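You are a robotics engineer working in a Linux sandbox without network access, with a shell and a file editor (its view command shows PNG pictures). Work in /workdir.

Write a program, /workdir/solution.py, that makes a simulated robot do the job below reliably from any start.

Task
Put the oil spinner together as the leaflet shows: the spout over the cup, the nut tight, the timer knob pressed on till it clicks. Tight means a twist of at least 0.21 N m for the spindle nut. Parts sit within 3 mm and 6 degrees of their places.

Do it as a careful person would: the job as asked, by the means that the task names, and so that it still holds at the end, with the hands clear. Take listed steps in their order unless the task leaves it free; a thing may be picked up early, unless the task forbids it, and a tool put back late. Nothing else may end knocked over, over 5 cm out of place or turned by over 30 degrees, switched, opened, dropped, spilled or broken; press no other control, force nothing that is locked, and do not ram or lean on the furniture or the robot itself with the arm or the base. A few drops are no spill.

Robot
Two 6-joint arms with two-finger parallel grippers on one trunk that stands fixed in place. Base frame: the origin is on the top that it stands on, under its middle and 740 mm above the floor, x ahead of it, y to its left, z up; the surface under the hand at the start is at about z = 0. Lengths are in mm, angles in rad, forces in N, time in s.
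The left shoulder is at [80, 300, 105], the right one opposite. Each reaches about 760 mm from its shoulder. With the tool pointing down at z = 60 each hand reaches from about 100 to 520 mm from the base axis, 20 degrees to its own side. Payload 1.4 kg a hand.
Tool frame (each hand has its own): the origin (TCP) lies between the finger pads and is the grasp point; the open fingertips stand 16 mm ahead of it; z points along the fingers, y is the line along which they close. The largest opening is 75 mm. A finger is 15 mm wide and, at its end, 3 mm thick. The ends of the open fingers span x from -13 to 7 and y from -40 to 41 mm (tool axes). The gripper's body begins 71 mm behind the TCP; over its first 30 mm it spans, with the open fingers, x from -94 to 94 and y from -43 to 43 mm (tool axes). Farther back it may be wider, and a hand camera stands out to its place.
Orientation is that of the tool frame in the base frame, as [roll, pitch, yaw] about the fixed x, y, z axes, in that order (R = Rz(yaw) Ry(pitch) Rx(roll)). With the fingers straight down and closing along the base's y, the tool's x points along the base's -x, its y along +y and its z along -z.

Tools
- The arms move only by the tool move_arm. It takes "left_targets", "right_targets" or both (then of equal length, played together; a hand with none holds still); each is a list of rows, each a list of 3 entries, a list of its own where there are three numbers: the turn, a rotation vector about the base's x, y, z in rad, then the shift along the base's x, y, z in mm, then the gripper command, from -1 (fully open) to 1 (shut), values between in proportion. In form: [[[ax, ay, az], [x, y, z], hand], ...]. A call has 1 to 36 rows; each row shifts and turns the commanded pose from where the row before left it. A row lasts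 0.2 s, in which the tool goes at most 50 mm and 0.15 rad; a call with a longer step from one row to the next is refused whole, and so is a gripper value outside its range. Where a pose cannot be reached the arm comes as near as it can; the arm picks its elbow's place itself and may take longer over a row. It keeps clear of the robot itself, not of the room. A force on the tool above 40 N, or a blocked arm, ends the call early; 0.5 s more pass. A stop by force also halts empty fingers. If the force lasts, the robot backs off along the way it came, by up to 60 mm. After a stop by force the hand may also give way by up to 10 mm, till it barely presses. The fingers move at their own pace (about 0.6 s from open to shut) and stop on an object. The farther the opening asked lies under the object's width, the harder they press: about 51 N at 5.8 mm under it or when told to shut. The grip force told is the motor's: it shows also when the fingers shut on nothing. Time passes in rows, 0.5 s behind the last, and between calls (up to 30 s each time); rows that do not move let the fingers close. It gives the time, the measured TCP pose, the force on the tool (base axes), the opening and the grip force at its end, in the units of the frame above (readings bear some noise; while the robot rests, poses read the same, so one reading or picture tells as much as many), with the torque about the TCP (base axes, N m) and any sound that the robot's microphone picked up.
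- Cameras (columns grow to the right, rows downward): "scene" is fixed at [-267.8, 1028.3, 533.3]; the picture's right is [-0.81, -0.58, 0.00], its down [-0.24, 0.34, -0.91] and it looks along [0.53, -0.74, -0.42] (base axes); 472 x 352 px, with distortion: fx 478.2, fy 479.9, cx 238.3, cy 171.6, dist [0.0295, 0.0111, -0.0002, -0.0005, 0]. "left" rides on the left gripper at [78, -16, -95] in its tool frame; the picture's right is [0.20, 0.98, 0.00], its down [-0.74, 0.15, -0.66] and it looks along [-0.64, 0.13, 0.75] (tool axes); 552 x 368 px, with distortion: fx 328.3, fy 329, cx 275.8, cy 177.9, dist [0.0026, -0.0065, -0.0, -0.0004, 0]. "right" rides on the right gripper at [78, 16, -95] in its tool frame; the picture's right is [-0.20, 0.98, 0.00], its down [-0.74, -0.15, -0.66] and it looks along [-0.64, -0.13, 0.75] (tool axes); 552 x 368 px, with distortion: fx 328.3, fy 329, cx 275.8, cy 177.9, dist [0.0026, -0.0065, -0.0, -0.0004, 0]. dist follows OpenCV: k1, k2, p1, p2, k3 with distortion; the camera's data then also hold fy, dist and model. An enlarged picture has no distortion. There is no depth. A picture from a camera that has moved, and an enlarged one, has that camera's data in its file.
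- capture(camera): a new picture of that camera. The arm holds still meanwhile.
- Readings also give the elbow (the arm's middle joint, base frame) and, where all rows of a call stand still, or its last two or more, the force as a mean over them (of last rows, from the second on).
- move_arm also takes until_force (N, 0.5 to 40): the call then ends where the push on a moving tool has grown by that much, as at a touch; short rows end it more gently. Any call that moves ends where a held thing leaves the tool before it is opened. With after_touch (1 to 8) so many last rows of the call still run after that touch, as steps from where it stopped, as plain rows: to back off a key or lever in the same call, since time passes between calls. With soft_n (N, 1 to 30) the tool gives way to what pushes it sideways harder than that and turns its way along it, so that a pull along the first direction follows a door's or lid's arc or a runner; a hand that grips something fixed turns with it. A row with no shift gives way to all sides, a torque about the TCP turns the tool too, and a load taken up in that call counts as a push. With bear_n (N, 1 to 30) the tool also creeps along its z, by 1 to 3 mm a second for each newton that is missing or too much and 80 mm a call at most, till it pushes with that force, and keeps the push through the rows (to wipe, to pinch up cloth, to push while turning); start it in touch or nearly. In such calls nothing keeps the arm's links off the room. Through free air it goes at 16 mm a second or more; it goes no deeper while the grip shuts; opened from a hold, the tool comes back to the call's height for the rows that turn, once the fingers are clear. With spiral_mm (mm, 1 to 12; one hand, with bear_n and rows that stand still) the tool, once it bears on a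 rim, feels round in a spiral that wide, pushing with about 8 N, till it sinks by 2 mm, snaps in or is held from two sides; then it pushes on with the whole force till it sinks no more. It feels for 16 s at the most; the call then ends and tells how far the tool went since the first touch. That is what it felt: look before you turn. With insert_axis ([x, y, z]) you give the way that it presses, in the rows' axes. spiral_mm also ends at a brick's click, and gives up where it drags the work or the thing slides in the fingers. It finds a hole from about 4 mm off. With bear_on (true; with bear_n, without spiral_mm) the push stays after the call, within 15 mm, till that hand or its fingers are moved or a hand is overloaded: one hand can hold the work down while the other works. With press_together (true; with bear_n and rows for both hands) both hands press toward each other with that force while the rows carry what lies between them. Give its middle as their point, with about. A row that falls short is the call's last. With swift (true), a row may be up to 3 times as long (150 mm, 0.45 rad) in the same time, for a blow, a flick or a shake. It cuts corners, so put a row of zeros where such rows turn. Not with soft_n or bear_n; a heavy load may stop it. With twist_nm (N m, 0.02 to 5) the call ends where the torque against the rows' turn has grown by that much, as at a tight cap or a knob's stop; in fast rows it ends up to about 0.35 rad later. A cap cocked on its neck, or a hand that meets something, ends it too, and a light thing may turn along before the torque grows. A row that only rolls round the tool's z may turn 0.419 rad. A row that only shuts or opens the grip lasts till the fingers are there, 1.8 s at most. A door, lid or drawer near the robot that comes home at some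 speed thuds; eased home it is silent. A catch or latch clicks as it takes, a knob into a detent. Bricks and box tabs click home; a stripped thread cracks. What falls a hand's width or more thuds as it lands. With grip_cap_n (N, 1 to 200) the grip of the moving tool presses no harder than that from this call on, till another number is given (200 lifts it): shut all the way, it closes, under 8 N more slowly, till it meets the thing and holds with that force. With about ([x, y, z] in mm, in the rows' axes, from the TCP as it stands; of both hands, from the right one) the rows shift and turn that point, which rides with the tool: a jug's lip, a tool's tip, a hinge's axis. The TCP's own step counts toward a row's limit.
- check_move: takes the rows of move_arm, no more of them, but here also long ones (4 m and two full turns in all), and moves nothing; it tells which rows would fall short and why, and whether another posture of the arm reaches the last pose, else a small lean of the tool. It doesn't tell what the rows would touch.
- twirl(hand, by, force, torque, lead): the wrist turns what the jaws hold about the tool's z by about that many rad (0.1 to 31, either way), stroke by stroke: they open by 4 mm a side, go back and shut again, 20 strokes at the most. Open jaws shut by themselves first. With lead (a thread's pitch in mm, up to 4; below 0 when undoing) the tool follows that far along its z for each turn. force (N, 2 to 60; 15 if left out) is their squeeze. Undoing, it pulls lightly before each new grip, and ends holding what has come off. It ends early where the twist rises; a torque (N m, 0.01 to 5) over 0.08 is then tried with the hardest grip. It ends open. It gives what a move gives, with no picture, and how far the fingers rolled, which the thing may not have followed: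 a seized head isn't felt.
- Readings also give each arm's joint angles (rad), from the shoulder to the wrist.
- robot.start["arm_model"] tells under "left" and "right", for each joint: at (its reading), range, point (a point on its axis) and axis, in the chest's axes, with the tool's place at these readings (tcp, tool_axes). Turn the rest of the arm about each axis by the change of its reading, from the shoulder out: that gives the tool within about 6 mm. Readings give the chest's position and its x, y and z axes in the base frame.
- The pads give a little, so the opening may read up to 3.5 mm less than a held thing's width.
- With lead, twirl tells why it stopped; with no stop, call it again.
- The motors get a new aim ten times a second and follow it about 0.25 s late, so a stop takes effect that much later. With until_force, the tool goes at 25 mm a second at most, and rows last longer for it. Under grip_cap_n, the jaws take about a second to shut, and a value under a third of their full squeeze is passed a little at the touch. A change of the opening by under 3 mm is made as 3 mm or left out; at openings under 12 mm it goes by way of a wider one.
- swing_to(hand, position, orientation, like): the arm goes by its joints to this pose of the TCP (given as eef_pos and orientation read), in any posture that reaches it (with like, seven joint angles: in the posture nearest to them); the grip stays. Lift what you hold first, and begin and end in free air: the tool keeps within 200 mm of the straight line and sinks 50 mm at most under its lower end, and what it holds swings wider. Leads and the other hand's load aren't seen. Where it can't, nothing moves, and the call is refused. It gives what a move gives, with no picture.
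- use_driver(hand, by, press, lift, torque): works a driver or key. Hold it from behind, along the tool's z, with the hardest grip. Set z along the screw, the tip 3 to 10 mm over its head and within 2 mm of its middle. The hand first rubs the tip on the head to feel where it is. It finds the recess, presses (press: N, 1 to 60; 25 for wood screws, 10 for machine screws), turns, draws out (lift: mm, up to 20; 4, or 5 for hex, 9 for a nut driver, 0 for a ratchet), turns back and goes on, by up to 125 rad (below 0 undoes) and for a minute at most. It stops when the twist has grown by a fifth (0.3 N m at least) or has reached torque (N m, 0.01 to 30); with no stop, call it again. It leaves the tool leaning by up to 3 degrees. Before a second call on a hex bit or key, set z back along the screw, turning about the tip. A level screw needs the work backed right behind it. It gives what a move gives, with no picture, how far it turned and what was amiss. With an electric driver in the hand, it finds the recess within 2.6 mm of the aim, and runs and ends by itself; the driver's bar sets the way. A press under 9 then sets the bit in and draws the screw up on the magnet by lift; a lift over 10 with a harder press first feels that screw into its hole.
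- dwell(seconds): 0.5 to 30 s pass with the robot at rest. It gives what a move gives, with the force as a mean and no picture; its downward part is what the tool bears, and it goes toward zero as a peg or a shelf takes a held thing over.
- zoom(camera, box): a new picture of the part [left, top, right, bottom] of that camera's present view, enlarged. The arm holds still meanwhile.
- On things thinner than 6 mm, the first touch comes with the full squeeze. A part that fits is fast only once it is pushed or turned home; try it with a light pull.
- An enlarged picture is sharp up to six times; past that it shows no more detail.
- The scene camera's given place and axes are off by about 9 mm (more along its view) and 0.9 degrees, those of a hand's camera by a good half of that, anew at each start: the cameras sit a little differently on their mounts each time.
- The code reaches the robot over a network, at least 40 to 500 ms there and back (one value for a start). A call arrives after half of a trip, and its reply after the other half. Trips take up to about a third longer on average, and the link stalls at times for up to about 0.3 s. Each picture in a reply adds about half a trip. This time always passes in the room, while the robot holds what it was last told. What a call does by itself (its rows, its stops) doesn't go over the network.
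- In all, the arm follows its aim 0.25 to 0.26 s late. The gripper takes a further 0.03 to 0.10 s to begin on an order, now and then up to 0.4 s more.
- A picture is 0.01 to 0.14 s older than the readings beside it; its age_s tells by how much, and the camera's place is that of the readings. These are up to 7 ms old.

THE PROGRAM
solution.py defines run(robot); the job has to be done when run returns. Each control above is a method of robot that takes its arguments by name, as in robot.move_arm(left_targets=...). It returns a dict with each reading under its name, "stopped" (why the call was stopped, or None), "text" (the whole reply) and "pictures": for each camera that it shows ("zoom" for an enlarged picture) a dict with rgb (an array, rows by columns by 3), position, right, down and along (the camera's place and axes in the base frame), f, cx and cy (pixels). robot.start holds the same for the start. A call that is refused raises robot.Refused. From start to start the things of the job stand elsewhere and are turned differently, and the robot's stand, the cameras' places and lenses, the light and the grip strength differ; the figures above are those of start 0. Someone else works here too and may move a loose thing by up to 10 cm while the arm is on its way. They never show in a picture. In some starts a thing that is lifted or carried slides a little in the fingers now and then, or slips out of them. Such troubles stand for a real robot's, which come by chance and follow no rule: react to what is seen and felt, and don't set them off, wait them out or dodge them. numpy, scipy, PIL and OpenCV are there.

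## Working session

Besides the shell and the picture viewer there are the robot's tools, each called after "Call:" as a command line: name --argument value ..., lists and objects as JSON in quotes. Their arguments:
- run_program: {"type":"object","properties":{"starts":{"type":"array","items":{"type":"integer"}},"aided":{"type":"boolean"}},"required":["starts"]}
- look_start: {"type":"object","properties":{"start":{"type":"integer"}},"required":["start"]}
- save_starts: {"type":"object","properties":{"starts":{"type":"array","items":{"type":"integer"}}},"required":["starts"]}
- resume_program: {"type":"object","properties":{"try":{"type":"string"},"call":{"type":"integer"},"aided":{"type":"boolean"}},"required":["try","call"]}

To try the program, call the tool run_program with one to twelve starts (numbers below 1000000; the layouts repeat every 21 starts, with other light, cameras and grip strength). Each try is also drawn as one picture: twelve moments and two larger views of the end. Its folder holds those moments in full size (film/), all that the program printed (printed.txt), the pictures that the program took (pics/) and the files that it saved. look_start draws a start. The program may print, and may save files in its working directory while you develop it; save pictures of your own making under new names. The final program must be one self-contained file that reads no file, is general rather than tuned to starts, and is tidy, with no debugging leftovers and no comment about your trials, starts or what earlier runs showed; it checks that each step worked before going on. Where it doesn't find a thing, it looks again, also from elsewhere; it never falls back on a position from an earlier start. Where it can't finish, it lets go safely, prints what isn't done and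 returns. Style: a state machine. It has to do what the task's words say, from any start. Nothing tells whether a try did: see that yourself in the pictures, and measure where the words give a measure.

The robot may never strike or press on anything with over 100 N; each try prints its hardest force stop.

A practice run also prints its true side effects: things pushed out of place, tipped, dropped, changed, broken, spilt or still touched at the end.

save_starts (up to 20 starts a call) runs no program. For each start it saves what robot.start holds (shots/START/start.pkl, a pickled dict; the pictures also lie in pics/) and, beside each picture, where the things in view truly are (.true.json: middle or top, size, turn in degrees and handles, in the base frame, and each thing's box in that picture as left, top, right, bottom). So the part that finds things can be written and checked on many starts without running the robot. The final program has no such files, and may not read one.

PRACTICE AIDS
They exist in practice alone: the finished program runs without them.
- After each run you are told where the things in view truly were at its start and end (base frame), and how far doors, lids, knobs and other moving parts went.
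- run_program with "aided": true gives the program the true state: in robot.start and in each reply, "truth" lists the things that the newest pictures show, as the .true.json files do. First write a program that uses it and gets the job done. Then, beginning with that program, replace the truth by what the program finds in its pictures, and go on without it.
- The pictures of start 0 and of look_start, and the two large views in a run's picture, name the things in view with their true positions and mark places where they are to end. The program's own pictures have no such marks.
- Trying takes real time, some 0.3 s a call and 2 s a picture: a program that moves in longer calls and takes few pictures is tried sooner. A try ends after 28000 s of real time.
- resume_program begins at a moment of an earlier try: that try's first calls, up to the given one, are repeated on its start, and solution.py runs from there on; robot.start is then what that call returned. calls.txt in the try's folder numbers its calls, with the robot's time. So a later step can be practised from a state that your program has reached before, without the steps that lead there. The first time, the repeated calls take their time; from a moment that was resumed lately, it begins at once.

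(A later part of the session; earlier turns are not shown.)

```bash
cd /workdir; cat dev/f_task.py
```

```text
# ---------------------------------------------------------------- the job

MOST_TROUBLES = 9
DRUM_PAUSE = 31.0
FORK_RISE = 12.0
NUT_PITCH = 1.3
SHORT_STROKE = 50 * DEG
TIGHT = 0.21


class Job:
    """The state machine: each state is a method that gives the next one, or None at the end."""

    def __init__(self, robot):
        self.robot, self.rng = robot, np.random.default_rng(1)
        start = robot.start
        mounts = {}
        for hand in HANDS:
            shot = start["pictures"][hand]
            axes = Rotation.from_matrix(np.column_stack([shot["right"], shot["down"], shot["along"]])).as_matrix()
            mounts[hand] = inverse(tool_reading(hand, start)) @ frame(shot["position"], axes)
        self.world = World(mounts, {hand: joint_reading(hand, start) for hand in HANDS})
        self.arms = {hand: Arm(hand, robot, self.world, self.rng) for hand in HANDS}
        self.eyes = Eyes(robot, self.world, self.arms, self.rng)
        self.planner = Planner(self.world)
        self.to_do = list(ORDER)
        self.troubles = dict.fromkeys(SHAPES, 0)
        self.shunned = {name: [] for name in SHAPES}
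        self.lay, self.rested = {}, set()
        self.taken_at, self.firm_strokes = 0.0, 0
        self.part, self.plan, self.goal = "base", None, None
        self.knob_ready, self.checked = False, True
        self.onward = self.find_spinner

    @property
    def arm(self):
        return self.arms[self.plan.hand]

    def run(self):
        state = self.prepare
        for _ in range(250):
            try:
                state = state()
            except (Trouble, self.robot.Refused) as trouble:
                print(f"{self.part}: {trouble}")
                self.troubles[self.part] += 1
                state = self.recover if self.troubles[self.part] < MOST_TROUBLES else None
            if state is None:
                break
        self.finish()

    # ---- states

    def prepare(self):
        """Lifts both hands straight up out of whatever stands near them."""
        self.onward = self.prepare
        for hand, arm in self.arms.items():
            if arm.tool[2, 3] < 300:
                self.eyes.calibrate_mount(self.eyes.capture(hand) if self.troubles["base"] else self.eyes.blank[hand])
                tool, plane = forward(hand, arm.joints), turn(2, arm.joints[0])
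                leans = plane @ turn(1, -np.arange(0, 80, 2) * DEG) @ plane.T @ tool[:3, :3]
                ways = [solve(hand, frame([*tool[:2, 3], z], leans)) for z in np.linspace(tool[2, 3], 330, 7)[1:]]
                arm.follow([way[np.argmax(joint_room(way).clip(None, 0.12))] for way in ways], 25)
        self.onward = self.find_spinner
        return self.find_spinner

    def find_spinner(self):
        """Finds the spinner and shows it to both cameras from several sides, which calibrates the arms."""
        eyes = self.eyes
        if not eyes.find(["base"], 10):
            raise Trouble("it is not to be seen")
        for hand in sorted(HANDS, key=lambda hand: self.arms[hand].parked):
            self.arms[OTHER[hand]].park()
            apart = None
            for slopes in ((25, 50), (45, 85)):
                if eyes.view(hand, eyes.skin("base")[::5], (270, 420), slopes, apart=apart) is not None:
                    apart = self.world.camera(hand)[:3, 2]
                    picture = eyes.capture(hand)
                    eyes.calibrate_mount(picture)
                    eyes.track_all(picture)
        self.onward = self.survey
        return self.survey

    def survey(self):
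        self.eyes.find(self.to_do, 20)
        self.onward = self.choose
        return self.choose

    def choose(self):
        """Picks the next part, makes sure where it lies, and plans its way."""
        if not self.to_do:
            return None
        self.part = self.to_do[0]
        if self.part == "drum" and not self.knob_ready:
            # Beside the drum the knob may need a steeper grip than the table allows, so it waits on the timer box.
            plan = self.planner.plan("knob", "knob" in self.rested) if self.eyes.find(["knob"], 8) else None
            self.knob_ready = plan is None or plan.rest is None or self.troubles["knob"] > 4
            self.part = "drum" if self.knob_ready else "knob"
        name, eyes = self.part, self.eyes
        if not eyes.find(["base", name], 12):
            raise Trouble("it is not to be seen")
        if name == "drum" and not eyes.find_spout():
            raise Trouble("its spout is not to be seen")
        self.make_plan()
        before = self.world.pose(name)
        self.arms[OTHER[self.plan.hand]].park()
        self.arm.open()
        size = SHAPES[name].footprint
        if eyes.view(self.plan.hand, eyes.skin(name), (170 + size, 280 + 1.5 * size), (40, 85)) is not None:
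            if name not in eyes.look(self.plan.hand):
                self.lose("it is no longer where it lay")
        if np.linalg.norm(to_twist(inverse(before) @ self.world.pose(name)) * [1, 1, 1, 60, 60, 0]) > 5:
            self.make_plan()
            self.arms[OTHER[self.plan.hand]].park()
        return self.fetch

    def fetch(self):
        """Closes in on the part under the camera's eye, grips it and lifts it."""
        name, arm, world, shape = self.part, self.arm, self.world, SHAPES[self.part]
        arm.open(open_gap(name, 16))
        self.shunned[name].append((arm.hand, self.plan.grasp))
        self.reach([world.pose(name) @ self.plan.grasp @ frame(-APPROACH * UP)])
        for back, tolerance in ((14, 3.0), (0, 1.6)):
            if name not in self.eyes.look(arm.hand):
                self.lose("it is no longer where it lay")
            arm.settle(world.pose(name) @ self.plan.grasp @ frame(-back * UP), spread(tolerance, 1.2 * tolerance))
        self.eyes.look(arm.hand)
        arm.settle(world.pose(name) @ self.plan.grasp, spread(1.6, 2.0))
        arm.close(shape.squeeze)
        self.taken_at = world.position(name)[2]
        if self.taken_at < 3 * BOARD:
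            self.lay[name] = frame([*world.position(name)[:2], BOARD / 2], turn(2, yaw_of(world.pose(name))))
        world.hand_over(name, arm.hand)
        world.loosen(name, world.about_pads(name, spread(2, [5, 3, 5] if name == "drum" else 3)))
        world.spin(name, 0, 4 * DEG)
        self.check_grip()
        self.lift()
        self.check_grip()
        if name not in self.eyes.look(arm.hand) and name == "drum":
            self.lose("it did not come along")
        self.shunned[name].pop()
        return self.carry if self.plan.rest is None else self.set_down

    def set_down(self):
        """Puts the part on a resting place, from where it can be taken in a better way."""
        name, arm, world = self.part, self.arm, self.world
        self.arms[OTHER[arm.hand]].park()
        for rest in [self.plan.rest] + self.planner.resting_places(name, self.lay[name]):
            poses, margins = self.planner.resting_poses(arm.hand, name, rest)
            self.goal, ledge = inverse(world.pose("base")) @ poses[roomiest(margins)], rest[2, 3] > 3 * BOARD
            if margins.max() > 1 and (ledge or arm.go([self.tool_for(LIFT)])):
                break
        else:
            raise Trouble("the arm finds no place to set it down")
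        if ledge:
            self.approach(LIFT / 3)
            self.align(LIFT / 3, (1.8, 2.0, 12.0))
            self.descend(-2.5)
            self.knob_ready = True
        else:
            self.check_grip()
            self.eyes.look(arm.hand)
            self.bring(10, (3.0, 1.5, 5.0))
            self.touch_down(18)
        self.release("base" if ledge else None, 16)
        world.loosen(name, np.diag(spread(2, 1) ** 2))
        self.rested.add(name)
        return self.choose

    def carry(self):
        """Brings the part over its seat and lines it up there; the drum also goes most of the way down the spindle."""
        name, arm, shape = self.part, self.arm, SHAPES[self.part]
        self.goal, margin = self.planner.seating_pose(arm.hand, name)
        self.checked = False
        if name != "drum" or not self.over_seat() or self.from_seat()[2] > shape.hover - 20:
            if margin <= 0:
                self.plan.rest = self.lay[name]
                raise Trouble("it cannot be seated as it is held")
            self.approach(shape.hover)
            if name == "drum":
                self.align(shape.hover, (3.0, 1.5, 6.0))
        if name == "drum":
            self.goal = seat_of(name)
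            arm.line(self.tool_for(DRUM_PAUSE), 14)
            self.show_spout()
        return self.enter

    def enter(self):
        """Lines the part up and lowers it past the edge that it must clear; where it lands on that, it tries anew."""
        name, shape = self.part, SHAPES[self.part]
        edge = FORK_RISE if name == "drum" else shape.hover - HOVER
        above, goal = DRUM_PAUSE if name == "drum" else edge + 5, self.goal
        for attempt in range(7):
            if attempt == 1 and name == "drum":
                self.show_spout()
            elif attempt > 1 and name == "drum":
                self.goal = goal @ frame(rot=turn(2, (-1) ** attempt * (attempt // 2) * 4 * DEG))
            elif attempt > 1:
                self.goal = shifted(goal, shape.play[0] * turn(2, 2.4 * attempt)[0])
            self.align(above, shape.play)
            self.goal = goal
            self.descend(-3 if name == "drum" else edge - 9)
            self.watch()
            LOG("entered", self.miss(edge) * DG)
            if self.miss(edge)[2] < (-7 if name == "drum" else -3.7):
                return self.press if name == "knob" else self.lower
            self.check_grip()
            self.arm.line(shifted(self.arm.tool, -self.miss(above)[2] * UP), 8)
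            self.arm.touching = False
        raise Trouble("it does not go in")

    def lower(self):
        """Lowers the part onto its seat, or as far down the spindle as the fingers reach, and lets go."""
        name, arm, shape = self.part, self.arm, SHAPES[self.part]
        if shape.entry == SPINDLE_TOP and name not in ("drum", "nut"):
            rises = np.arange(0, shape.fall + 1)
            joints = arm.solve(np.array([self.tool_for(rise) for rise in rises]))
            free = self.world.clearance(arm.hand, joints, open_gap(name, 8), ignore=["base"])
            rise = rises[np.argmax(np.append(free[:-1] > 5, True))]
            arm.line(self.tool_for(rise or -2), 10)
            LOG("lowered", rise, self.miss(rise) * DG, FORCE(arm))
            if self.miss(rise)[2] > 6:
                raise Trouble("it sticks on the spindle")
        self.release("base", 8 if shape.fall else 14, min(shape.hover, 60) if name == "drum" else shape.hover)
        return self.screw if name == "nut" else self.check

    def screw(self):
        """Runs the nut down in long strokes until the twist rises, then draws it tight in short, slow ones."""
        world, shape = self.world, SHAPES["nut"]
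        self.plan.hand, lean, first, last = self.planner.stroke()
        LOG("stroke", self.plan.hand, lean / DEG, first / DEG, last / DEG)
        arm, gap, middle = self.arm, open_gap("nut", 14), (first + last) / 2
        idle, firm = [0.08], self.firm_strokes > 0

        def grips(headings, rise=0.0, flatter=0.0):
            place = [*world.position("base")[:2], world.position("nut")[2] + shape.grip_height + rise]
            return frame(place, attitude(headings, lean + flatter * DEG)) @ frame(-PAD)

        def heading():
            return middle + wrap(np.arctan2(-arm.tool[0, 1], arm.tool[1, 1]) - middle)

        def sweep(end, rise=0.0):
            return arm.solve(grips(np.linspace(heading(), end, 14)[1:], rise))

        self.arms[OTHER[arm.hand]].park()
        arm.open(gap)
        self.reach([grips(middle, 12, flatter) @ frame(-32 * UP) for flatter in range(0, 31, 5)])
        self.look_at_nut()
        arm.line(grips(middle))
        for stroke in range(44):
            start, end = (middle + SHORT_STROKE / 2, middle - SHORT_STROKE / 2) if firm else (first, last)
            arm.follow(sweep(start), 46)
            if stroke % 4 == 0:
                self.look_at_nut()
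            arm.settle(grips(start), spread([3, 3, 2.5], 4))
            arm.touching = True
            arm.close(15 if stroke < 3 and not firm else 200)
            self.check_grip()
            stopped = arm.twist(sweep(end, -1), 22 if firm else 46, (1.5 if firm else 0.8) * TIGHT)
            twist, turned = arm.reply[arm.hand + "_ft_torque"][2], start - heading()
            LOG("turn", stroke, firm, stopped, f"{turned / DEG:.0f}", self.miss(0)[:3], FORCE(arm), offset(arm.tool, grips(heading())) * DG, TRUTH("nut"))
            arm.open(gap)
            arm.touching = False
            tight = firm and stopped and self.miss(0)[2] < 2.5
            firm = stopped or twist - np.median(idle) > TIGHT / 2
            self.firm_strokes += firm
            if tight or self.firm_strokes > 7:
                arm.follow(sweep(middle, 3), 30)
                arm.withdraw()
                return self.check
            idle += [twist] * (not firm)
            sunk = np.clip(self.miss(0)[2], 0, NUT_PITCH * max(turned, 0) / (2 * PI))
            world.poses["nut"] = shifted(world.poses["nut"], -sunk * UP)
            world.loosen("nut", np.diag(spread([0.1, 0.1, 0.5], 0.2) ** 2))
        raise Trouble("it does not get tight")

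    def press(self):
        """Pushes the knob straight down, harder and harder, until it clicks."""
        arm = self.arm
        joints, middle = arm.joints, apply(self.world.poses["knob"], [10 * UP])[0]
        arm.sounds = ""
        for force in range(8, 37, 4):
            arm.push(joints, middle, force)
            LOG("push", force, self.miss(0) * DG, FORCE(arm))
            clicked = "snap" in arm.sounds or "click" in arm.sounds
            if clicked:
                break
        arm.push(joints, middle, 0)
        if not clicked:
            raise Trouble("it does not click")
        self.release("base", 14, SHAPES["knob"].hover + 8)
        return self.check

    def check(self):
        """Makes sure that the part sits in its place."""
        name, world, eyes = self.part, self.world, self.eyes
        shape = SHAPES[name]
        seat = frame(shape.seat, self.goal[:3, :3])
        world.put(name, world.pose("base") @ seat, spread([2, 2, 4], 2.5), "base")
        points = apply(world.pose(name), lathe((shape.radius, shape.height + 2), steps=12))
        wanted, seen, slopes = {name}, set(), (35, 80)
        if name == "drum":
            points, wanted, slopes = np.vstack([points[::2], self.spout_points()]), {name, "spout"}, (15, 65)
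        for attempt, hand in enumerate((self.plan.hand, OTHER[self.plan.hand], self.plan.hand)):
            if attempt:
                self.arms[OTHER[hand]].park()
            if eyes.view(hand, points, (200 + shape.radius, 340 + shape.radius), slopes) is not None:
                seen |= eyes.look(hand, points, 60)
            miss = to_twist(inverse(seat) @ world.poses[name])
            LOG("CHECK", name, seen, miss * DG)
            right = np.linalg.norm(miss[:3]) < 6 and np.linalg.norm(miss[3:6 if name == "drum" else 5]) < 4.5 * DEG
            if right and (wanted <= seen or attempt == 2 and name in seen):
                self.to_do.remove(name)
                self.checked = True
                return self.choose
        self.checked = True
        if name not in seen:
            self.lose("it is not to be seen in its place")
        raise Trouble("it does not sit right")

    def recover(self):
        """After a trouble: tries again with a part that is still in the fingers, else frees the hands."""
        name, world = self.part, self.world
        for arm in self.arms.values():
            arm.touching = False
        if world.carrier.get(name) in HANDS:
            if self.in_fingers():
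                if self.troubles[name] % 3 == 0:
                    self.plan.rest = self.lay[name]
                self.lift()
                return self.carry if self.plan.rest is None else self.set_down
            self.doubt_place()
        for arm in self.arms.values():
            arm.open(min(arm.gap + 20, FULL_GAP))
            arm.withdraw()
        if name != "base" and name in world.poses and self.over_seat() and not self.checked:
            return self.screw if name == "nut" else self.check
        return self.onward

    def finish(self):
        """Puts down what is still held, takes the hands clear, and tells how things stand."""
        steps = [arm.clear_away for arm in self.arms.values()]
        if self.world.carrier.get(self.part) in HANDS and self.in_fingers():
            self.plan.rest = self.lay[self.part]
            steps = [self.lift, self.set_down] + steps
        for step in steps:
            try:
                step()
            except (Trouble, self.robot.Refused) as trouble:
                print(trouble)
        print("Not done: " + ", ".join(self.to_do) if self.to_do else "The oil spinner is put together.")

    # ---- steps within states

    def make_plan(self):
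        for daring in (0, 5, 10, 15):
            self.world.daring = daring
            self.plan = self.planner.plan(self.part, self.part in self.rested, self.shunned[self.part])
            if self.plan:
                return
        raise Trouble("no arm can bring it to its place")

    def doubt_place(self):
        """Gives up the belief about where the part is; it will be looked for on the table, from there on."""
        world, name = self.world, self.part
        world.put(name, frame([*world.position(name)[:2], BOARD / 2], turn(2, yaw_of(world.pose(name)))),
                  lying_doubt(name, 12))
        world.evidence[name] = 0.0

    def lose(self, why):
        self.doubt_place()
        raise Trouble(why)

    def reach(self, poses):
        """Takes the hand to one of some poses; the other hand makes way if it must."""
        if not self.arm.go(poses):
            self.arms[OTHER[self.plan.hand]].park()
            if not self.arm.go(poses):
                raise Trouble(f"the {self.plan.hand} arm finds no free way")

    def in_fingers(self):
        LOG("gap", self.arm.gap, self.arm.reply[self.arm.hand + "_gripper_force"])
        if self.part == "drum":
            return self.arm.gap < 7 and self.world.sure("drum")
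        return abs(self.arm.gap - SHAPES[self.part].grip_width + 1.5) < 6

    def check_grip(self):
        if not self.in_fingers():
            self.lose("it is not in the fingers")

    def from_seat(self):
        return (inverse(self.world.pose("base")) @ self.world.pose(self.part))[:3, 3] - SHAPES[self.part].seat

    def over_seat(self):
        return np.linalg.norm(self.from_seat()[:2]) < 12

    def lift(self):
        """Raises the held part off what it stood on, or off the spindle; a drum that stays on that, only a little."""
        name, arm, pose = self.part, self.arm, self.world.pose(self.part)
        rise = self.taken_at + LIFT - pose[2, 3]
        if self.over_seat():
            rise = (DRUM_PAUSE if name == "drum" and self.plan.rest is None else SHAPES[name].hover) - self.from_seat()[2]
        if rise > 8:
            grasp = inverse(self.world.poses[name])
            tools = np.array([shifted(pose @ tipped(grasp, tip * DEG) @ grasp, rise * UP) for tip in (0, 3, 6, 9)])
            arm.line(tools[joint_room(arm.solve(tools)).clip(None, 0.02).argmax()], 10)

    def approach(self, rise):
        """Brings the part to some height over its goal, once a camera has shown the spinner to be where it was."""
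        name, world = self.part, self.world
        outward = world.pose("base")[:3, 0] * np.sign(round(self.goal[0, 3]))
        for ups in ((70, 50, 30, 15, 0), (0, 8, 20))[int(self.goal[2, 3] + rise > SPINDLE_TOP):]:
            self.reach([shifted(self.tool_for(rise + up), out * outward) for up in ups for out in (0, 15)])
            self.check_grip()
            world.loosen(name, world.about_pads(name, spread(0.8, 1.5)))
            seen = self.eyes.look(self.plan.hand)
            if not {"base", name} <= seen or ups[0] == 0:
                seen |= self.observe()
            if "base" not in seen:
                self.find_base()

    def look_at_nut(self):
        for _ in range(2):
            if "nut" in self.eyes.look(self.plan.hand):
                return
            self.world.loosen("nut", np.diag(spread([1, 1, 3], 1) ** 2))
        self.lose("it is not on the spindle")

    def spout_points(self):
        return apply(self.world.pose("drum"), block(np.linspace(98, 128, 6), (-7, 7), (3, 15)))

    def spout_view(self):
        """What the free hand's camera needs to tell where the spout points: not to see it level from the side."""
        return dict(hand=OTHER[self.plan.hand], targets=self.spout_points(), distances=(200, 560), slopes=(5, 75),
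                    apart=self.world.pose("drum")[:3, 1], most_shared=0.82, margin=26)

    def show_spout(self):
        """Turns the drum on the spindle, if need be, until the free hand has seen where the spout points."""
        arm, world, other = self.arm, self.world, OTHER[self.plan.hand]
        axis, start, joints, options = world.position("base"), arm.tool, arm.joints, []

        def way(begin, end):
            return arm.solve(np.array([turned_about(start, axis, angle) for angle in np.linspace(begin, end, 16)]))

        def turn_drum(begin, end):
            if begin != end:
                if world.clearance(arm.hand, way(begin, end)).min() < 8:
                    self.arms[other].park()
                arm.follow(way(begin, end)[1:], 20)

        for angle in np.array([0, 25, -25, 45, -45, 60, -60]) * DEG:
            path = way(0, angle)
            if not angle or joint_room(path).min() > 0.03 and world.clearance(arm.hand, path, ignore=[other]).min() > 4:
                world.joints[arm.hand] = path[-1]
                sees = next(self.eyes.viewpoints(**self.spout_view()), (None, np.zeros(1)))[1]
                options.append((min(sees.mean(), 0.8) - 0.1 * abs(angle), angle))
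            if sum(score > 0.7 for score, _ in options) > 1:
                break
        world.joints[arm.hand], done = joints, 0.0
        LOG("spout views", [(round(s, 2), round(a / DEG)) for s, a in options])
        world.spin("drum", 0, 4 * DEG)
        for score, angle in sorted(options, reverse=True)[:3]:
            if score > 0.2:
                turn_drum(done, angle)
                done = angle
                if self.eyes.view(**self.spout_view()) is not None:
                    if "spout" in self.eyes.look(other, np.vstack([self.eyes.skin("drum"), self.spout_points()])):
                        break
        turn_drum(done, 0.0)
        if done or self.arms[other].parked:
            self.observe()

    def find_base(self):
        self.world.evidence["base"] = min(self.world.evidence["base"], 0.7)
        if not self.eyes.find(["base"], 10):
            raise Trouble("the spinner is not to be seen")

    def tool_for(self, rise):
        """The tool's pose that holds the part at some height over its goal."""
        return self.world.pose("base") @ shifted(self.goal, rise * UP) @ inverse(self.world.poses[self.part])

    def miss(self, rise):
        """How far the part is from that pose, as a twist in the spinner's axes."""
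        return offset(inverse(self.world.pose("base")) @ self.world.pose(self.part), shifted(self.goal, rise * UP))

    def work_points(self):
        """Points on the part and on what it is about to meet."""
        shape, base = SHAPES[self.part], self.world.pose("base")
        if self.part == "drum" and self.miss(0)[2] < 2 * DRUM_PAUSE:
            return np.vstack([self.spout_points(), apply(base, block([-100], (-10, 10), np.linspace(88, 103, 4))),
                              apply(base, lathe((95, 70), (95, 125), steps=6))])
        entry = apply(base @ self.goal, lathe((6, shape.entry - shape.seat[2] - 2), steps=12))
        return np.vstack([self.eyes.skin(self.part)[::2], apply(base @ self.goal, shape.skin[::4]), entry])

    def observe(self, apart=None):
        """Sends the free hand to watch the work from the side."""
        size = min(SHAPES[self.part].footprint, 60)
        if apart is None:
            apart = self.world.position(self.part) - self.world.camera(self.plan.hand)[:3, 3]
        self.eyes.view(OTHER[self.plan.hand], self.work_points(), (190 + 1.5 * size, 330 + 1.5 * size), (5, 45),
                       apart=apart / np.linalg.norm(apart), margin=30)
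        return self.watch()

    def watch(self):
        """Looks at the work with both cameras; gives the names of what was seen."""
        return self.eyes.look(self.plan.hand) | self.eyes.look(OTHER[self.plan.hand], self.work_points(), 25)

    def bring(self, rise, play):
        """Puts the held part at some height over its goal, as well as the readings tell."""
        tolerance = spread([play[0], play[0], 2.5], [play[1], play[1], play[2]])
        self.arm.settle(self.world.pose("base") @ shifted(self.goal, rise * UP), tolerance, self.world.poses[self.part])
        return tolerance

    def doubt(self, tolerance):
        """How unsure the part's place over the spinner is, in tolerances, and in which direction most."""
        covariance = self.world.expect("base", self.part)[1]
        values, vectors = np.linalg.eigh(covariance[:2, :2])
        LOG("doubt", np.sqrt(np.diag(covariance)) * DG)
        return np.sqrt(values[1]) / tolerance[0], self.world.pose(self.part)[:3, :2] @ vectors[:, 1]

    def align(self, rise, play):
        """Corrects the held part's pose until the cameras show it straight over its goal."""
        for attempt in range(7):
            tolerance = self.bring(rise, play)
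            seen = self.watch()
            self.check_grip()
            if not self.world.sure("base"):
                raise Trouble("the spinner is no longer where it stood")
            doubt, direction = self.doubt(tolerance)
            LOG("align", self.miss(rise) * DG, f"{doubt:.1f}", sorted(seen & {self.part, "base", "spout"}))
            if (doubt > 0.7 or self.part not in seen) and attempt in (0, 2, 4):
                self.observe(direction)
            elif self.part in seen and np.linalg.norm(self.miss(rise) / tolerance) < 1.4 + attempt / 6:
                return
        raise Trouble("it does not line up")

    def descend(self, rise, pace=8.0):
        """Lowers the hand straight down, which leaves its sideways joints at rest."""
        self.arm.touching = True
        self.arm.line(shifted(self.arm.tool, -self.miss(rise)[2] * UP), pace)
        LOG("descend", rise, self.miss(rise) * DG, FORCE(self.arm))

    def touch_down(self, depth):
        """Lowers the hand in small steps until what it holds is borne from below, by depth at most."""
        arm, start = self.arm, self.arm.tool
        arm.touching = True
        for step in np.arange(6, depth + 1, 3):
            arm.line(shifted(start, -step * UP), 5)
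            lag = arm.tool[2, 3] - start[2, 3] + step
            LOG("touch", step, f"lag {lag:.1f}", self.miss(0) * DG, FORCE(self.arm))
            if lag > 4.5:
                return

    def release(self, carrier, slack, rise=None):
        """Opens the fingers and takes them away, straight up to some height if one is given."""
        name, arm = self.part, self.arm
        lift = 0 if rise is None else -self.miss(rise)[2]
        arm.open(open_gap(name, slack))
        arm.touching = False
        arm.bias[:] = 0
        self.world.hand_over(name, carrier)
        if lift:
            arm.line(shifted(arm.tool, lift * UP), 14)
        arm.withdraw()
```

```bash
cd /workdir; cat dev/a_core.py dev/d_motion.py
```

```text
"""Assembles the oil spinner: cup, drum, seal, hub, basket, nut, lid, timer knob.

The hand cameras fit shape models to edges. One Kalman filter holds the places of
the parts together with the arms' joint and camera errors, so that every picture
also calibrates the arm that took it. Lengths are in mm, angles in rad.
"""
import re
from dataclasses import dataclass, field
from itertools import islice

import cv2
import numpy as np
from scipy.ndimage import gaussian_filter1d, maximum_filter, maximum_filter1d
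from scipy.spatial import ConvexHull
from scipy.spatial.transform import Rotation

PI = np.pi
DEG = PI / 180
UP = np.array([0.0, 0.0, 1.0])
HANDS = ("left", "right")
SIDE = {"left": 1, "right": -1}
OTHER = {"left": "right", "right": "left"}


# ---------------------------------------------------------------- geometry

def turn(axis, angle):
    """Rotation(s) about the x (0), y (1) or z (2) axis."""
    angle = np.asarray(angle, float)
    i, j = (axis + 1) % 3, (axis + 2) % 3
    rot = np.zeros(angle.shape + (3, 3))
    rot[..., axis, axis] = 1
    rot[..., i, i] = rot[..., j, j] = np.cos(angle)
    rot[..., j, i] = np.sin(angle)
    rot[..., i, j] = -rot[..., j, i]
    return rot


def frame(position=(0, 0, 0), rot=np.eye(3)):
    position, rot = np.asarray(position, float), np.asarray(rot, float)
    pose = np.zeros(np.broadcast_shapes(position.shape[:-1], rot.shape[:-2]) + (4, 4))
    pose[..., :3, :3], pose[..., :3, 3], pose[..., 3, 3] = rot, position, 1
    return pose


def inverse(pose):
    return np.linalg.inv(pose)


def apply(pose, points):
    """Points (n, 3) carried by one pose, or by each of many."""
    return np.asarray(points, float) @ np.swapaxes(pose[..., :3, :3], -1, -2) + pose[..., None, :3, 3]


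def from_twist(twist):
    return frame(twist[..., :3], Rotation.from_rotvec(twist[..., 3:]).as_matrix())


def to_twist(pose):
    return np.concatenate([pose[..., :3, 3], Rotation.from_matrix(pose[..., :3, :3]).as_rotvec()], -1)


def shifted(pose, shift):
    return frame(pose[..., :3, 3] + shift, pose[..., :3, :3])


def turned_about(pose, point, angle):
    """The pose turned about the vertical through a point."""
    rot = turn(2, angle)
    return frame(point - rot @ point, rot) @ pose


def wrap(angle):
    return (angle + PI) % (2 * PI) - PI


def yaw_of(pose):
    return np.arctan2(pose[1, 0], pose[0, 0])


def tilt_of(pose):
    return np.arccos(np.clip(pose[..., 2, 2], -1, 1))


def spread(shift, angle):
    return np.concatenate([np.broadcast_to(shift, 3), np.broadcast_to(angle, 3) * DEG])


# ---------------------------------------------------------------- the arms

TOOL_DOWN = np.diag([-1.0, 1.0, -1.0])
UPPER_ARM = 264.0
FOREARM = np.array([245.0, 0.0, 60.0])
STRAIGHT = np.arctan2(FOREARM[2], FOREARM[0])
WRIST = 74.0
WRIST_TO_TCP = np.array([44.0, 0.0, 166.25])
JOINT_LOW = np.array([-2.5, -1.536, 0.42, -1.536, -1.35, -2.059])
JOINT_HIGH = np.array([2.5, 2.059, 3.0, 1.536, 1.35, 2.059])
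FULL_GAP = 75.0


def root(hand):
    return np.array([60.0, 300.0 * SIDE[hand], 105.0])


def attitude(heading, lean):
    """Tool axes with level jaws, the fingers leaning from the vertical towards the heading."""
    return turn(2, heading) @ turn(1, -np.asarray(lean)) @ TOOL_DOWN


def chain(hand, q):
    """The tool's pose and the arm's joints (shoulder, elbow, wrist, wrist middle)."""
    q = np.moveaxis(np.asarray(q, float), -1, 0)
    plane = turn(2, q[0])
    shoulder = root(hand) + 20 * plane[..., 0]
    elbow = shoulder + UPPER_ARM * (plane @ turn(1, q[1]))[..., 2]
    wrist = elbow + plane @ turn(1, q[1] + q[2] - PI / 2) @ FOREARM
    rot = plane @ turn(1, q[1] + q[2] + q[3] - PI)
    middle = wrist - WRIST * rot[..., 2]
    rot = rot @ turn(0, q[4]) @ turn(2, q[5]) @ TOOL_DOWN
    return frame(middle + rot @ WRIST_TO_TCP, rot), (shoulder, elbow, wrist, middle)


def forward(hand, q):
    return chain(hand, q)[0]


def solve(hand, pose):
    """Joint angles for tool pose(s), elbow up; a pose out of reach gives a stretched arm."""
    rot = pose[..., :3, :3]
    middle = pose[..., :3, 3] - rot @ WRIST_TO_TCP - root(hand)
    swing = np.arctan2(middle[..., 1], middle[..., 0])
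    m = turn(2, -swing) @ rot @ TOOL_DOWN
    pitch = np.arctan2(m[..., 0, 2], m[..., 2, 2])
    out = np.hypot(middle[..., 0], middle[..., 1]) - 20 + WRIST * np.sin(pitch)
    up = middle[..., 2] + WRIST * np.cos(pitch)
    span, fore = np.hypot(out, up), np.linalg.norm(FOREARM)
    corner = np.arccos(np.clip((UPPER_ARM ** 2 + span ** 2 - fore ** 2) / (2 * UPPER_ARM * span), -1, 1))
    lift = PI / 2 - np.arctan2(up, out) - corner
    slope = np.arctan2(up - UPPER_ARM * np.cos(lift), out - UPPER_ARM * np.sin(lift))
    bend = STRAIGHT - slope + PI / 2 - lift
    bend = np.where(span < UPPER_ARM + fore, bend, 0.0)
    return np.stack([swing, lift, bend, wrap(pitch + PI - lift - bend),
                     np.arcsin(np.clip(-m[..., 1, 2], -1, 1)), np.arctan2(m[..., 1, 0], m[..., 1, 1])], -1)


def home(hand):
    """The joint angles at which an arm waits."""
    return solve(hand, frame([230, 370 * SIDE[hand], 420], attitude(0.4 * SIDE[hand], 72 * DEG)))


def joint_room(q):
    """How far joint angles are from their limits; of a nearly straight arm, 130 mm of reach count as 1 rad."""
    reach = np.cos((JOINT_LOW[2] - STRAIGHT) / 2) - np.cos((q[..., 2] - STRAIGHT) / 2)
    return np.minimum(np.minimum(q - JOINT_LOW, JOINT_HIGH - q).min(-1), 4 * reach)


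def gravity_torques(hand, q, load):
    """Rough torques (N m) that the arm's weight and a load (kg, place in the tool) put on the joints."""
    tool, (shoulder, elbow, wrist, middle) = chain(hand, q)
    masses = [(1.4, (shoulder + elbow) / 2, 1), (1.0, (elbow + wrist) / 2, 2), (0.8, middle, 3),
              (0.7, apply(tool, [[-40, 0, -90]])[..., 0, :], 5), (load[0], apply(tool, [load[1]])[..., 0, :], 5)]
    plane = turn(2, q[..., 0])
    side_axis = (plane @ turn(1, q[..., 1:4].sum(-1) - PI))[..., 0]
    joints = [(shoulder, plane[..., 1]), (elbow, plane[..., 1]), (wrist, plane[..., 1]),
              (middle, side_axis), (middle, -tool[..., :3, 2])]
    torques = np.zeros(q.shape)
    for index, (point, axis) in enumerate(joints, 1):
        arm = sum(mass * (place - point) for mass, place, last in masses if last >= index)
        torques[..., index] = 0.00981 * (arm[..., 0] * axis[..., 1] - arm[..., 1] * axis[..., 0])
    return torques


# ---------------------------------------------------------------- moving

STIFFNESS = np.array([80.0, 80.0, 80.0, 10.0, 10.0, 10.0])
FRICTION = np.array([4.5, 4.5, 4.5, 9.0, 8.5, 11.0]) / 1000
FRICTION_PER_TORQUE = np.array([0.0, 1.9, 1.85, 6.0, 15.0, 0.0]) / 1000
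JOINT_SCATTER = 0.003
JOINT_CHOICES = np.arange(1, 64)[:, None] >> np.arange(6) & 1


class Trouble(Exception):
    """A step did not go as planned."""


def joint_reading(hand, reply):
    """The joint angles; the reading of the pose tells them more finely than their own."""
    raw, side = reply[hand + "_joint angles"], SIDE[hand]
    coarse = np.array([-side * raw[0], raw[1], raw[3], raw[4], side * (raw[5] - PI / 2), side * raw[6]])
    fine = solve(hand, tool_reading(hand, reply))
    return fine if abs(fine - coarse).max() < 0.01 else coarse


def tool_reading(hand, reply):
    return frame(reply[hand + "_eef_pos"], Rotation.from_euler("xyz", reply[hand + "_orientation"]).as_matrix())


def between(start, end, count):
    """Poses on the straight way from one pose to another."""
    shares = np.linspace(0, 1, count)[:, None]
    spin = Rotation.from_matrix(end[:3, :3] @ start[:3, :3].T).as_rotvec()
    return frame(start[:3, 3] + shares * (end[:3, 3] - start[:3, 3]),
                 Rotation.from_rotvec(shares * spin).as_matrix() @ start[:3, :3])


def offset(poses, goal):
    """How far poses are from a goal: the shift of the origin and the turn, in the outer frame's axes."""
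    spin = Rotation.from_matrix(poses[..., :3, :3] @ goal[:3, :3].T).as_rotvec()
    return np.concatenate([poses[..., :3, 3] - goal[:3, 3], spin], -1)


def steps_of(poses):
    return (Rotation.from_matrix(poses[1:, :3, :3] @ np.swapaxes(poses[:-1, :3, :3], 1, 2)).as_rotvec(),
            np.diff(poses[:, :3, 3], axis=0))


class Arm:
    """One arm. Its joints are soft and sticky, so each command leads the wanted angle by the friction."""

    def __init__(self, hand, robot, world, rng):
        self.hand, self.robot, self.world, self.rng = hand, robot, world, rng
        self.command = world.joints[hand].copy()
        self.bias, self.extra_friction, self.command_doubt = np.zeros((3, 6))
        self.sounds = ""
        self.grip, self.touching, self.leaning = -1.0, False, 0
        self.reply = robot.start
        self.home = home(hand)

    @property
    def joints(self):
        return self.world.joints[self.hand]

    @property
    def tool(self):
        return self.world.tool(self.hand)

    @property
    def gap(self):
        return self.world.gap[self.hand]

    def solve(self, pose):
        return self.world.solve(self.hand, pose)

    def yielding(self, q):
        """How far a command must lead the joints to bear the load, and how much more it takes to move them."""
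        bare, loaded = (gravity_torques(self.hand, q, load) for load in ((0, np.zeros(3)), self.world.load(self.hand)))
        return self.bias + (bare - loaded) / STIFFNESS, FRICTION + FRICTION_PER_TORQUE * abs(loaded) + self.extra_friction

    def slopes(self, measure):
        """Some measure of the tool's pose, and how it changes with each joint."""
        values = measure(self.world.forward(self.hand, self.joints + 1e-4 * np.vstack([np.zeros(6), np.eye(6)])))
        return values[0], (values[1:] - values[0]).T / 1e-4

    def send(self, commands, **options):
        """Plays joint commands."""
        commands = np.vstack([self.command, np.clip(commands, JOINT_LOW + 0.003, JOINT_HIGH - 0.003)])
        rows, aims = [], []
        for index, (spin, shift) in enumerate(zip(*steps_of(forward(self.hand, commands)))):
            parts = int(max(np.linalg.norm(spin) / 0.148, np.linalg.norm(shift) / 49)) + 1
            rows += [[(spin / parts).tolist(), (shift / parts).tolist(), self.grip]] * parts
            aims += list(np.linspace(commands[index], commands[index + 1], parts + 1)[1:])
        before = self.joints
        for first in range(0, len(rows), 36):
            self.reply = self.robot.move_arm(**{self.hand + "_targets": rows[first:first + 36]}, **options)
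            for hand in HANDS:
                self.world.read(hand, joint_reading(hand, self.reply), self.reply[hand + "_finger_gap"])
            text = self.reply["text"]
            self.sounds += " ".join(re.findall(r"heard: (.*)", text))
            self.command = aims[first:first + 36][-1]
            short = re.search(r"out of reach.*?row (\d+)", text)
            if self.reply["stopped"] or short:
                self.command = aims[first + int(short[1]) - 1] if short else self.joints + self.yielding(self.joints)[0]
                self.command_doubt[:] = 0.04 ** 2
                raise Trouble(f"the {self.hand} arm stopped: {self.reply['stopped'] or 'out of reach'}")
            leant = re.search(self.hand + r" [\w ]*leant on something, up to (\d+)", text)
            if leant and int(leant[1]) > self.leaning + 2:
                self.leaning = int(leant[1])
                raise Trouble(f"the {self.hand} arm met something")
            self.leaning *= bool(leant)
        if not self.touching:
            self.learn(commands, self.joints - before)

    def learn(self, commands, moved):
        """Learns from the lag that a free move has left. After a stop, the robot's own aim is what is in doubt."""
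        way = np.zeros(6)
        for step in np.diff(commands, axis=0):
            way = np.where(abs(step) > 0.001, np.sign(step), way)
        sag, friction = self.yielding(self.joints)
        lag = self.command - self.joints - sag
        slid = moved * way > JOINT_SCATTER
        news = np.where(slid, lag - friction * way, lag - np.clip(lag, -friction, friction))
        blame = self.command_doubt / (self.command_doubt + 0.006 ** 2)
        self.command = self.command - blame * news
        self.command_doubt *= 1 - blame * slid
        self.bias += 0.3 * (1 - blame) * news
        self.extra_friction += 0.06 * (1 - blame) * slid * way * news.clip(-0.01, 0.01)
        self.extra_friction = self.extra_friction.clip(-0.6 * FRICTION, 3 * FRICTION)

    def commands_for(self, path, pace):
        """Commands that take the joints along a path at up to pace mm a row, eased at both ends."""
        spins, shifts = steps_of(forward(self.hand, path))
        cost = np.max([np.linalg.norm(spins, axis=1) * 310, np.linalg.norm(shifts, axis=1),
                       abs(np.diff(path, axis=0)).max(1) * 250], axis=0) / pace + 1e-6
        marks = np.concatenate([[0], np.cumsum(cost)])
        count = int(np.ceil(marks[-1])) + 2
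        index = np.arange(count)
        speed = np.minimum(np.minimum(index + 1, count - index), 3.0)
        times = np.concatenate([[0], np.cumsum(speed)]) / speed.sum() * marks[-1]
        wanted = np.column_stack([np.interp(times, marks, path[:, k]) for k in range(6)])
        still = np.ptp(path, axis=0) < JOINT_SCATTER
        wanted[:, still] = path[0, still]
        sag, friction = self.yielding(wanted)
        leads = [np.clip((self.command - wanted[0] - sag[0]) / friction[0], -1, 1) * ~still]
        for step in np.diff(wanted, axis=0):
            leads.append(np.clip(leads[-1] + step / 0.001, -1, 1))
        commands = wanted + sag + friction * leads
        return np.vstack([commands[1:], commands[-1]])

    def follow(self, path, pace=40.0, **options):
        self.send(self.commands_for(np.vstack([self.joints, path]), pace), **options)

    def twist(self, path, pace, torque):
        """Follows a path that turns what the fingers hold; tells whether a rise of the twist ended it."""
        try:
            self.follow(path, pace, twist_nm=torque)
        except Trouble:
            if "left the tool" in (self.reply["stopped"] or "left the tool"):
                raise
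            return True
        return False

    def line(self, pose, pace=15.0):
        path = self.solve(between(self.tool, pose, 12))[1:]
        if joint_room(path[2:]).min() < 0:
            raise Trouble(f"the {self.hand} arm cannot reach there")
        self.follow(path, pace)

    def settle(self, goal, tolerance, held=np.eye(4), tries=8):
        """Brings a frame that rides with the tool to a goal, within a tolerance (a twist) if it can.

        Every joint that moves comes to rest a little off, so the last corrections use as few as will do.
        """
        if np.linalg.norm(offset(self.tool @ held, goal) / np.maximum(spread(9, 5), tolerance)) > 1:
            self.line(goal @ inverse(held))
        for attempt in range(tries):
            miss, slopes = self.slopes(lambda tools: offset(tools @ held, goal) / tolerance)
            LOG("  settle", miss * tolerance * DG)
            if miss @ miss < 1 + attempt / 8:
                return
            slopes = slopes * JOINT_CHOICES[:, None]
            back = np.swapaxes(slopes, 1, 2)
            steps = -np.linalg.solve(back @ slopes + 40 * np.eye(6), back @ miss[:, None])
            left = ((miss + (slopes @ steps)[..., 0]) ** 2).sum(1) + JOINT_SCATTER ** 2 * (slopes ** 2).sum((1, 2))
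            step = steps[np.argmin(left + 100 * (joint_room(self.joints + steps[..., 0]) < 0.004)), :, 0]
            sag, friction = self.yielding(self.joints)
            self.send([self.joints + step + sag + friction * np.sign(step.round(4))] * 2)

    def push(self, joints, point, force):
        """Presses a point of the tool straight down with some force, from joint angles at which it just touches."""
        lead = -force / 1000 * self.slopes(lambda tools: apply(tools, [point])[:, 0])[1][2] / STIFFNESS
        sag, friction = self.yielding(joints)
        command = joints + sag + lead + np.clip(lead, -friction, friction)
        self.send([(self.command + command) / 2, command, command])

    def open(self, gap=FULL_GAP):
        grip = float(np.clip(1 - 2 * gap / FULL_GAP, -1, 1))
        if grip != self.grip:
            self.grip = grip
            self.send([self.command])

    def close(self, force):
        self.grip = 1.0
        for _ in range(3):
            gap = self.gap
            self.send([self.command] * 2, grip_cap_n=float(force))
            if self.reply[self.hand + "_gripper_force"] > 0.6 * min(force, 40) or abs(self.gap - gap) < 0.3:
                return

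    def held(self):
        name = self.world.held(self.hand)
        return name and (name, self.world.poses[name])

    def clear_path(self, start, end, margin, floor):
        """Whether the straight way between two joint poses keeps the margin; its ends may be tighter."""
        path = np.linspace(start, end, int(abs(end - start).max() / 0.045) + 3)
        held = self.held()
        if held:
            tilts = tilt_of(self.world.forward(self.hand, path) @ held[1])
            if tilts.max() > max((14 if held[0] == "drum" else 35) * DEG, tilt_of(self.tool @ held[1]) + 5 * DEG):
                return False
        if self.world.clearance(self.hand, path[len(path) // 4::max(len(path) // 4, 1)], held=held, floor=-50).min() < 0:
            return False
        clearance = self.world.clearance(self.hand, path, held=held, floor=floor)
        gone = abs(path - start).max(1), abs(path - end).max(1)
        wanted = np.minimum(margin, np.minimum(clearance[0] - 2.5 + 40 * gone[0], clearance[-1] - 2.5 + 40 * gone[1]))
        return bool((clearance >= wanted).all())

    def route(self, goal, floor, margin=18.0):
        """Joint poses that lead to a goal round the obstacles, or None."""
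        start, held = self.joints, self.held()
        if self.clear_path(start, goal, margin, floor):
            return [start, goal]
        count = 1500
        swing = self.rng.uniform(min(start[0], goal[0]) - 0.4, max(start[0], goal[0]) + 0.4, count)
        reach, heading = self.rng.uniform(150, 540, count), swing + self.rng.normal(0, 0.6, count)
        places = root(self.hand) + np.column_stack([reach * np.cos(swing), reach * np.sin(swing),
                                                    self.rng.uniform(20, 340, count)])
        if held:
            rot = inverse(held[1])[:3, :3]
            rot = turn(2, heading - np.arctan2(-rot[0, 1], rot[1, 1])) @ turn(1, -self.rng.normal(0, 0.1, count)) @ rot
        else:
            rot = attitude(heading, self.rng.uniform(0, 1.3, count))
        vias = self.solve(frame(places, rot))
        mixes = start + self.rng.random((count, 1)) * (goal - start) + self.rng.normal(0, 0.3, (count, 6))
        vias = np.vstack([vias, mixes])
        vias = vias[joint_room(vias) > 0.08]
        vias = vias[np.argsort(np.linalg.norm(vias - start, axis=1) + np.linalg.norm(vias - goal, axis=1))[:700]]
        vias = vias[self.world.clearance(self.hand, vias, held=held, floor=floor) > margin + 4]
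        vias = np.vstack([vias[:25], vias[25::max(len(vias) // 50, 1)]])
        from_start, to_goal = [], []
        for via in vias:
            first, second = self.clear_path(start, via, margin, floor), self.clear_path(via, goal, margin, floor)
            if first and second:
                return [start, via, goal]
            from_start += [via] * first
            to_goal += [via] * second
        pairs = sorted(((a, b) for a in from_start for b in to_goal), key=lambda pair: np.linalg.norm(pair[0] - pair[1]))
        return next(([start, a, b, goal] for a, b in pairs[:60] if self.clear_path(a, b, margin, floor)), None)

    def travel(self, goal):
        """Goes to joint angles through free air; tells whether it found a way."""
        route = self.route(goal, self.world.unexplored) or self.route(goal, self.world.unexplored, 8.0)
        if route:
            path = np.vstack([np.linspace(a, b, 12)[1:] for a, b in zip(route, route[1:])])
            self.follow(path, 28.0 if self.world.held(self.hand) else 42.0)
        return bool(route)

    def withdraw(self):
        """Backs away from what is near, by the freest of a few short ways."""
        for _ in range(4):
            start, tool = self.joints, self.tool
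            if self.world.clearance(self.hand, start[None], held=self.held())[0] > 18:
                return
            shifts = [30 * (up * UP - back * tool[:3, 2]) for up, back in ((1, 0), (0.6, 0.6), (0, 1), (-0.3, 1.2))]
            paths = [self.solve(between(tool, shifted(tool, shift), 7)) for shift in shifts]
            paths += [np.linspace(start, start + step, 7) for step in ([0, -0.09, 0, 0, 0, 0], [0, 0, -0.1, 0, 0, 0])]
            paths = [path for path in paths if joint_room(path[3:]).min() > 0.005]
            if not paths:
                return
            free = [self.world.clearance(self.hand, path[1:], held=self.held()) for path in paths]
            self.follow(paths[int(np.argmax([row.min() + 0.2 * min(row[-1], 20) for row in free]))][1:], 12)

    def go(self, poses):
        """Goes to the first of some poses that leaves room enough, else to the roomiest; tells whether it could."""
        joints = self.solve(np.array(poses))
        free = np.minimum(self.world.clearance(self.hand, joints, held=self.held()), 400 * joint_room(joints))
        best = free.clip(None, 20).argmax()
        return joint_room(joints[best]) > 0.01 and self.travel(joints[best])

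    @property
    def parked(self):
        return abs(self.home - self.joints).max() < 0.1

    def park(self):
        if not self.parked and not self.travel(self.home):
            self.withdraw()
            if not self.travel(self.home):
                raise Trouble(f"the {self.hand} arm finds no way back")

    def clear_away(self):
        self.open(min(self.gap + 20, FULL_GAP))
        self.withdraw()
        self.park()
```

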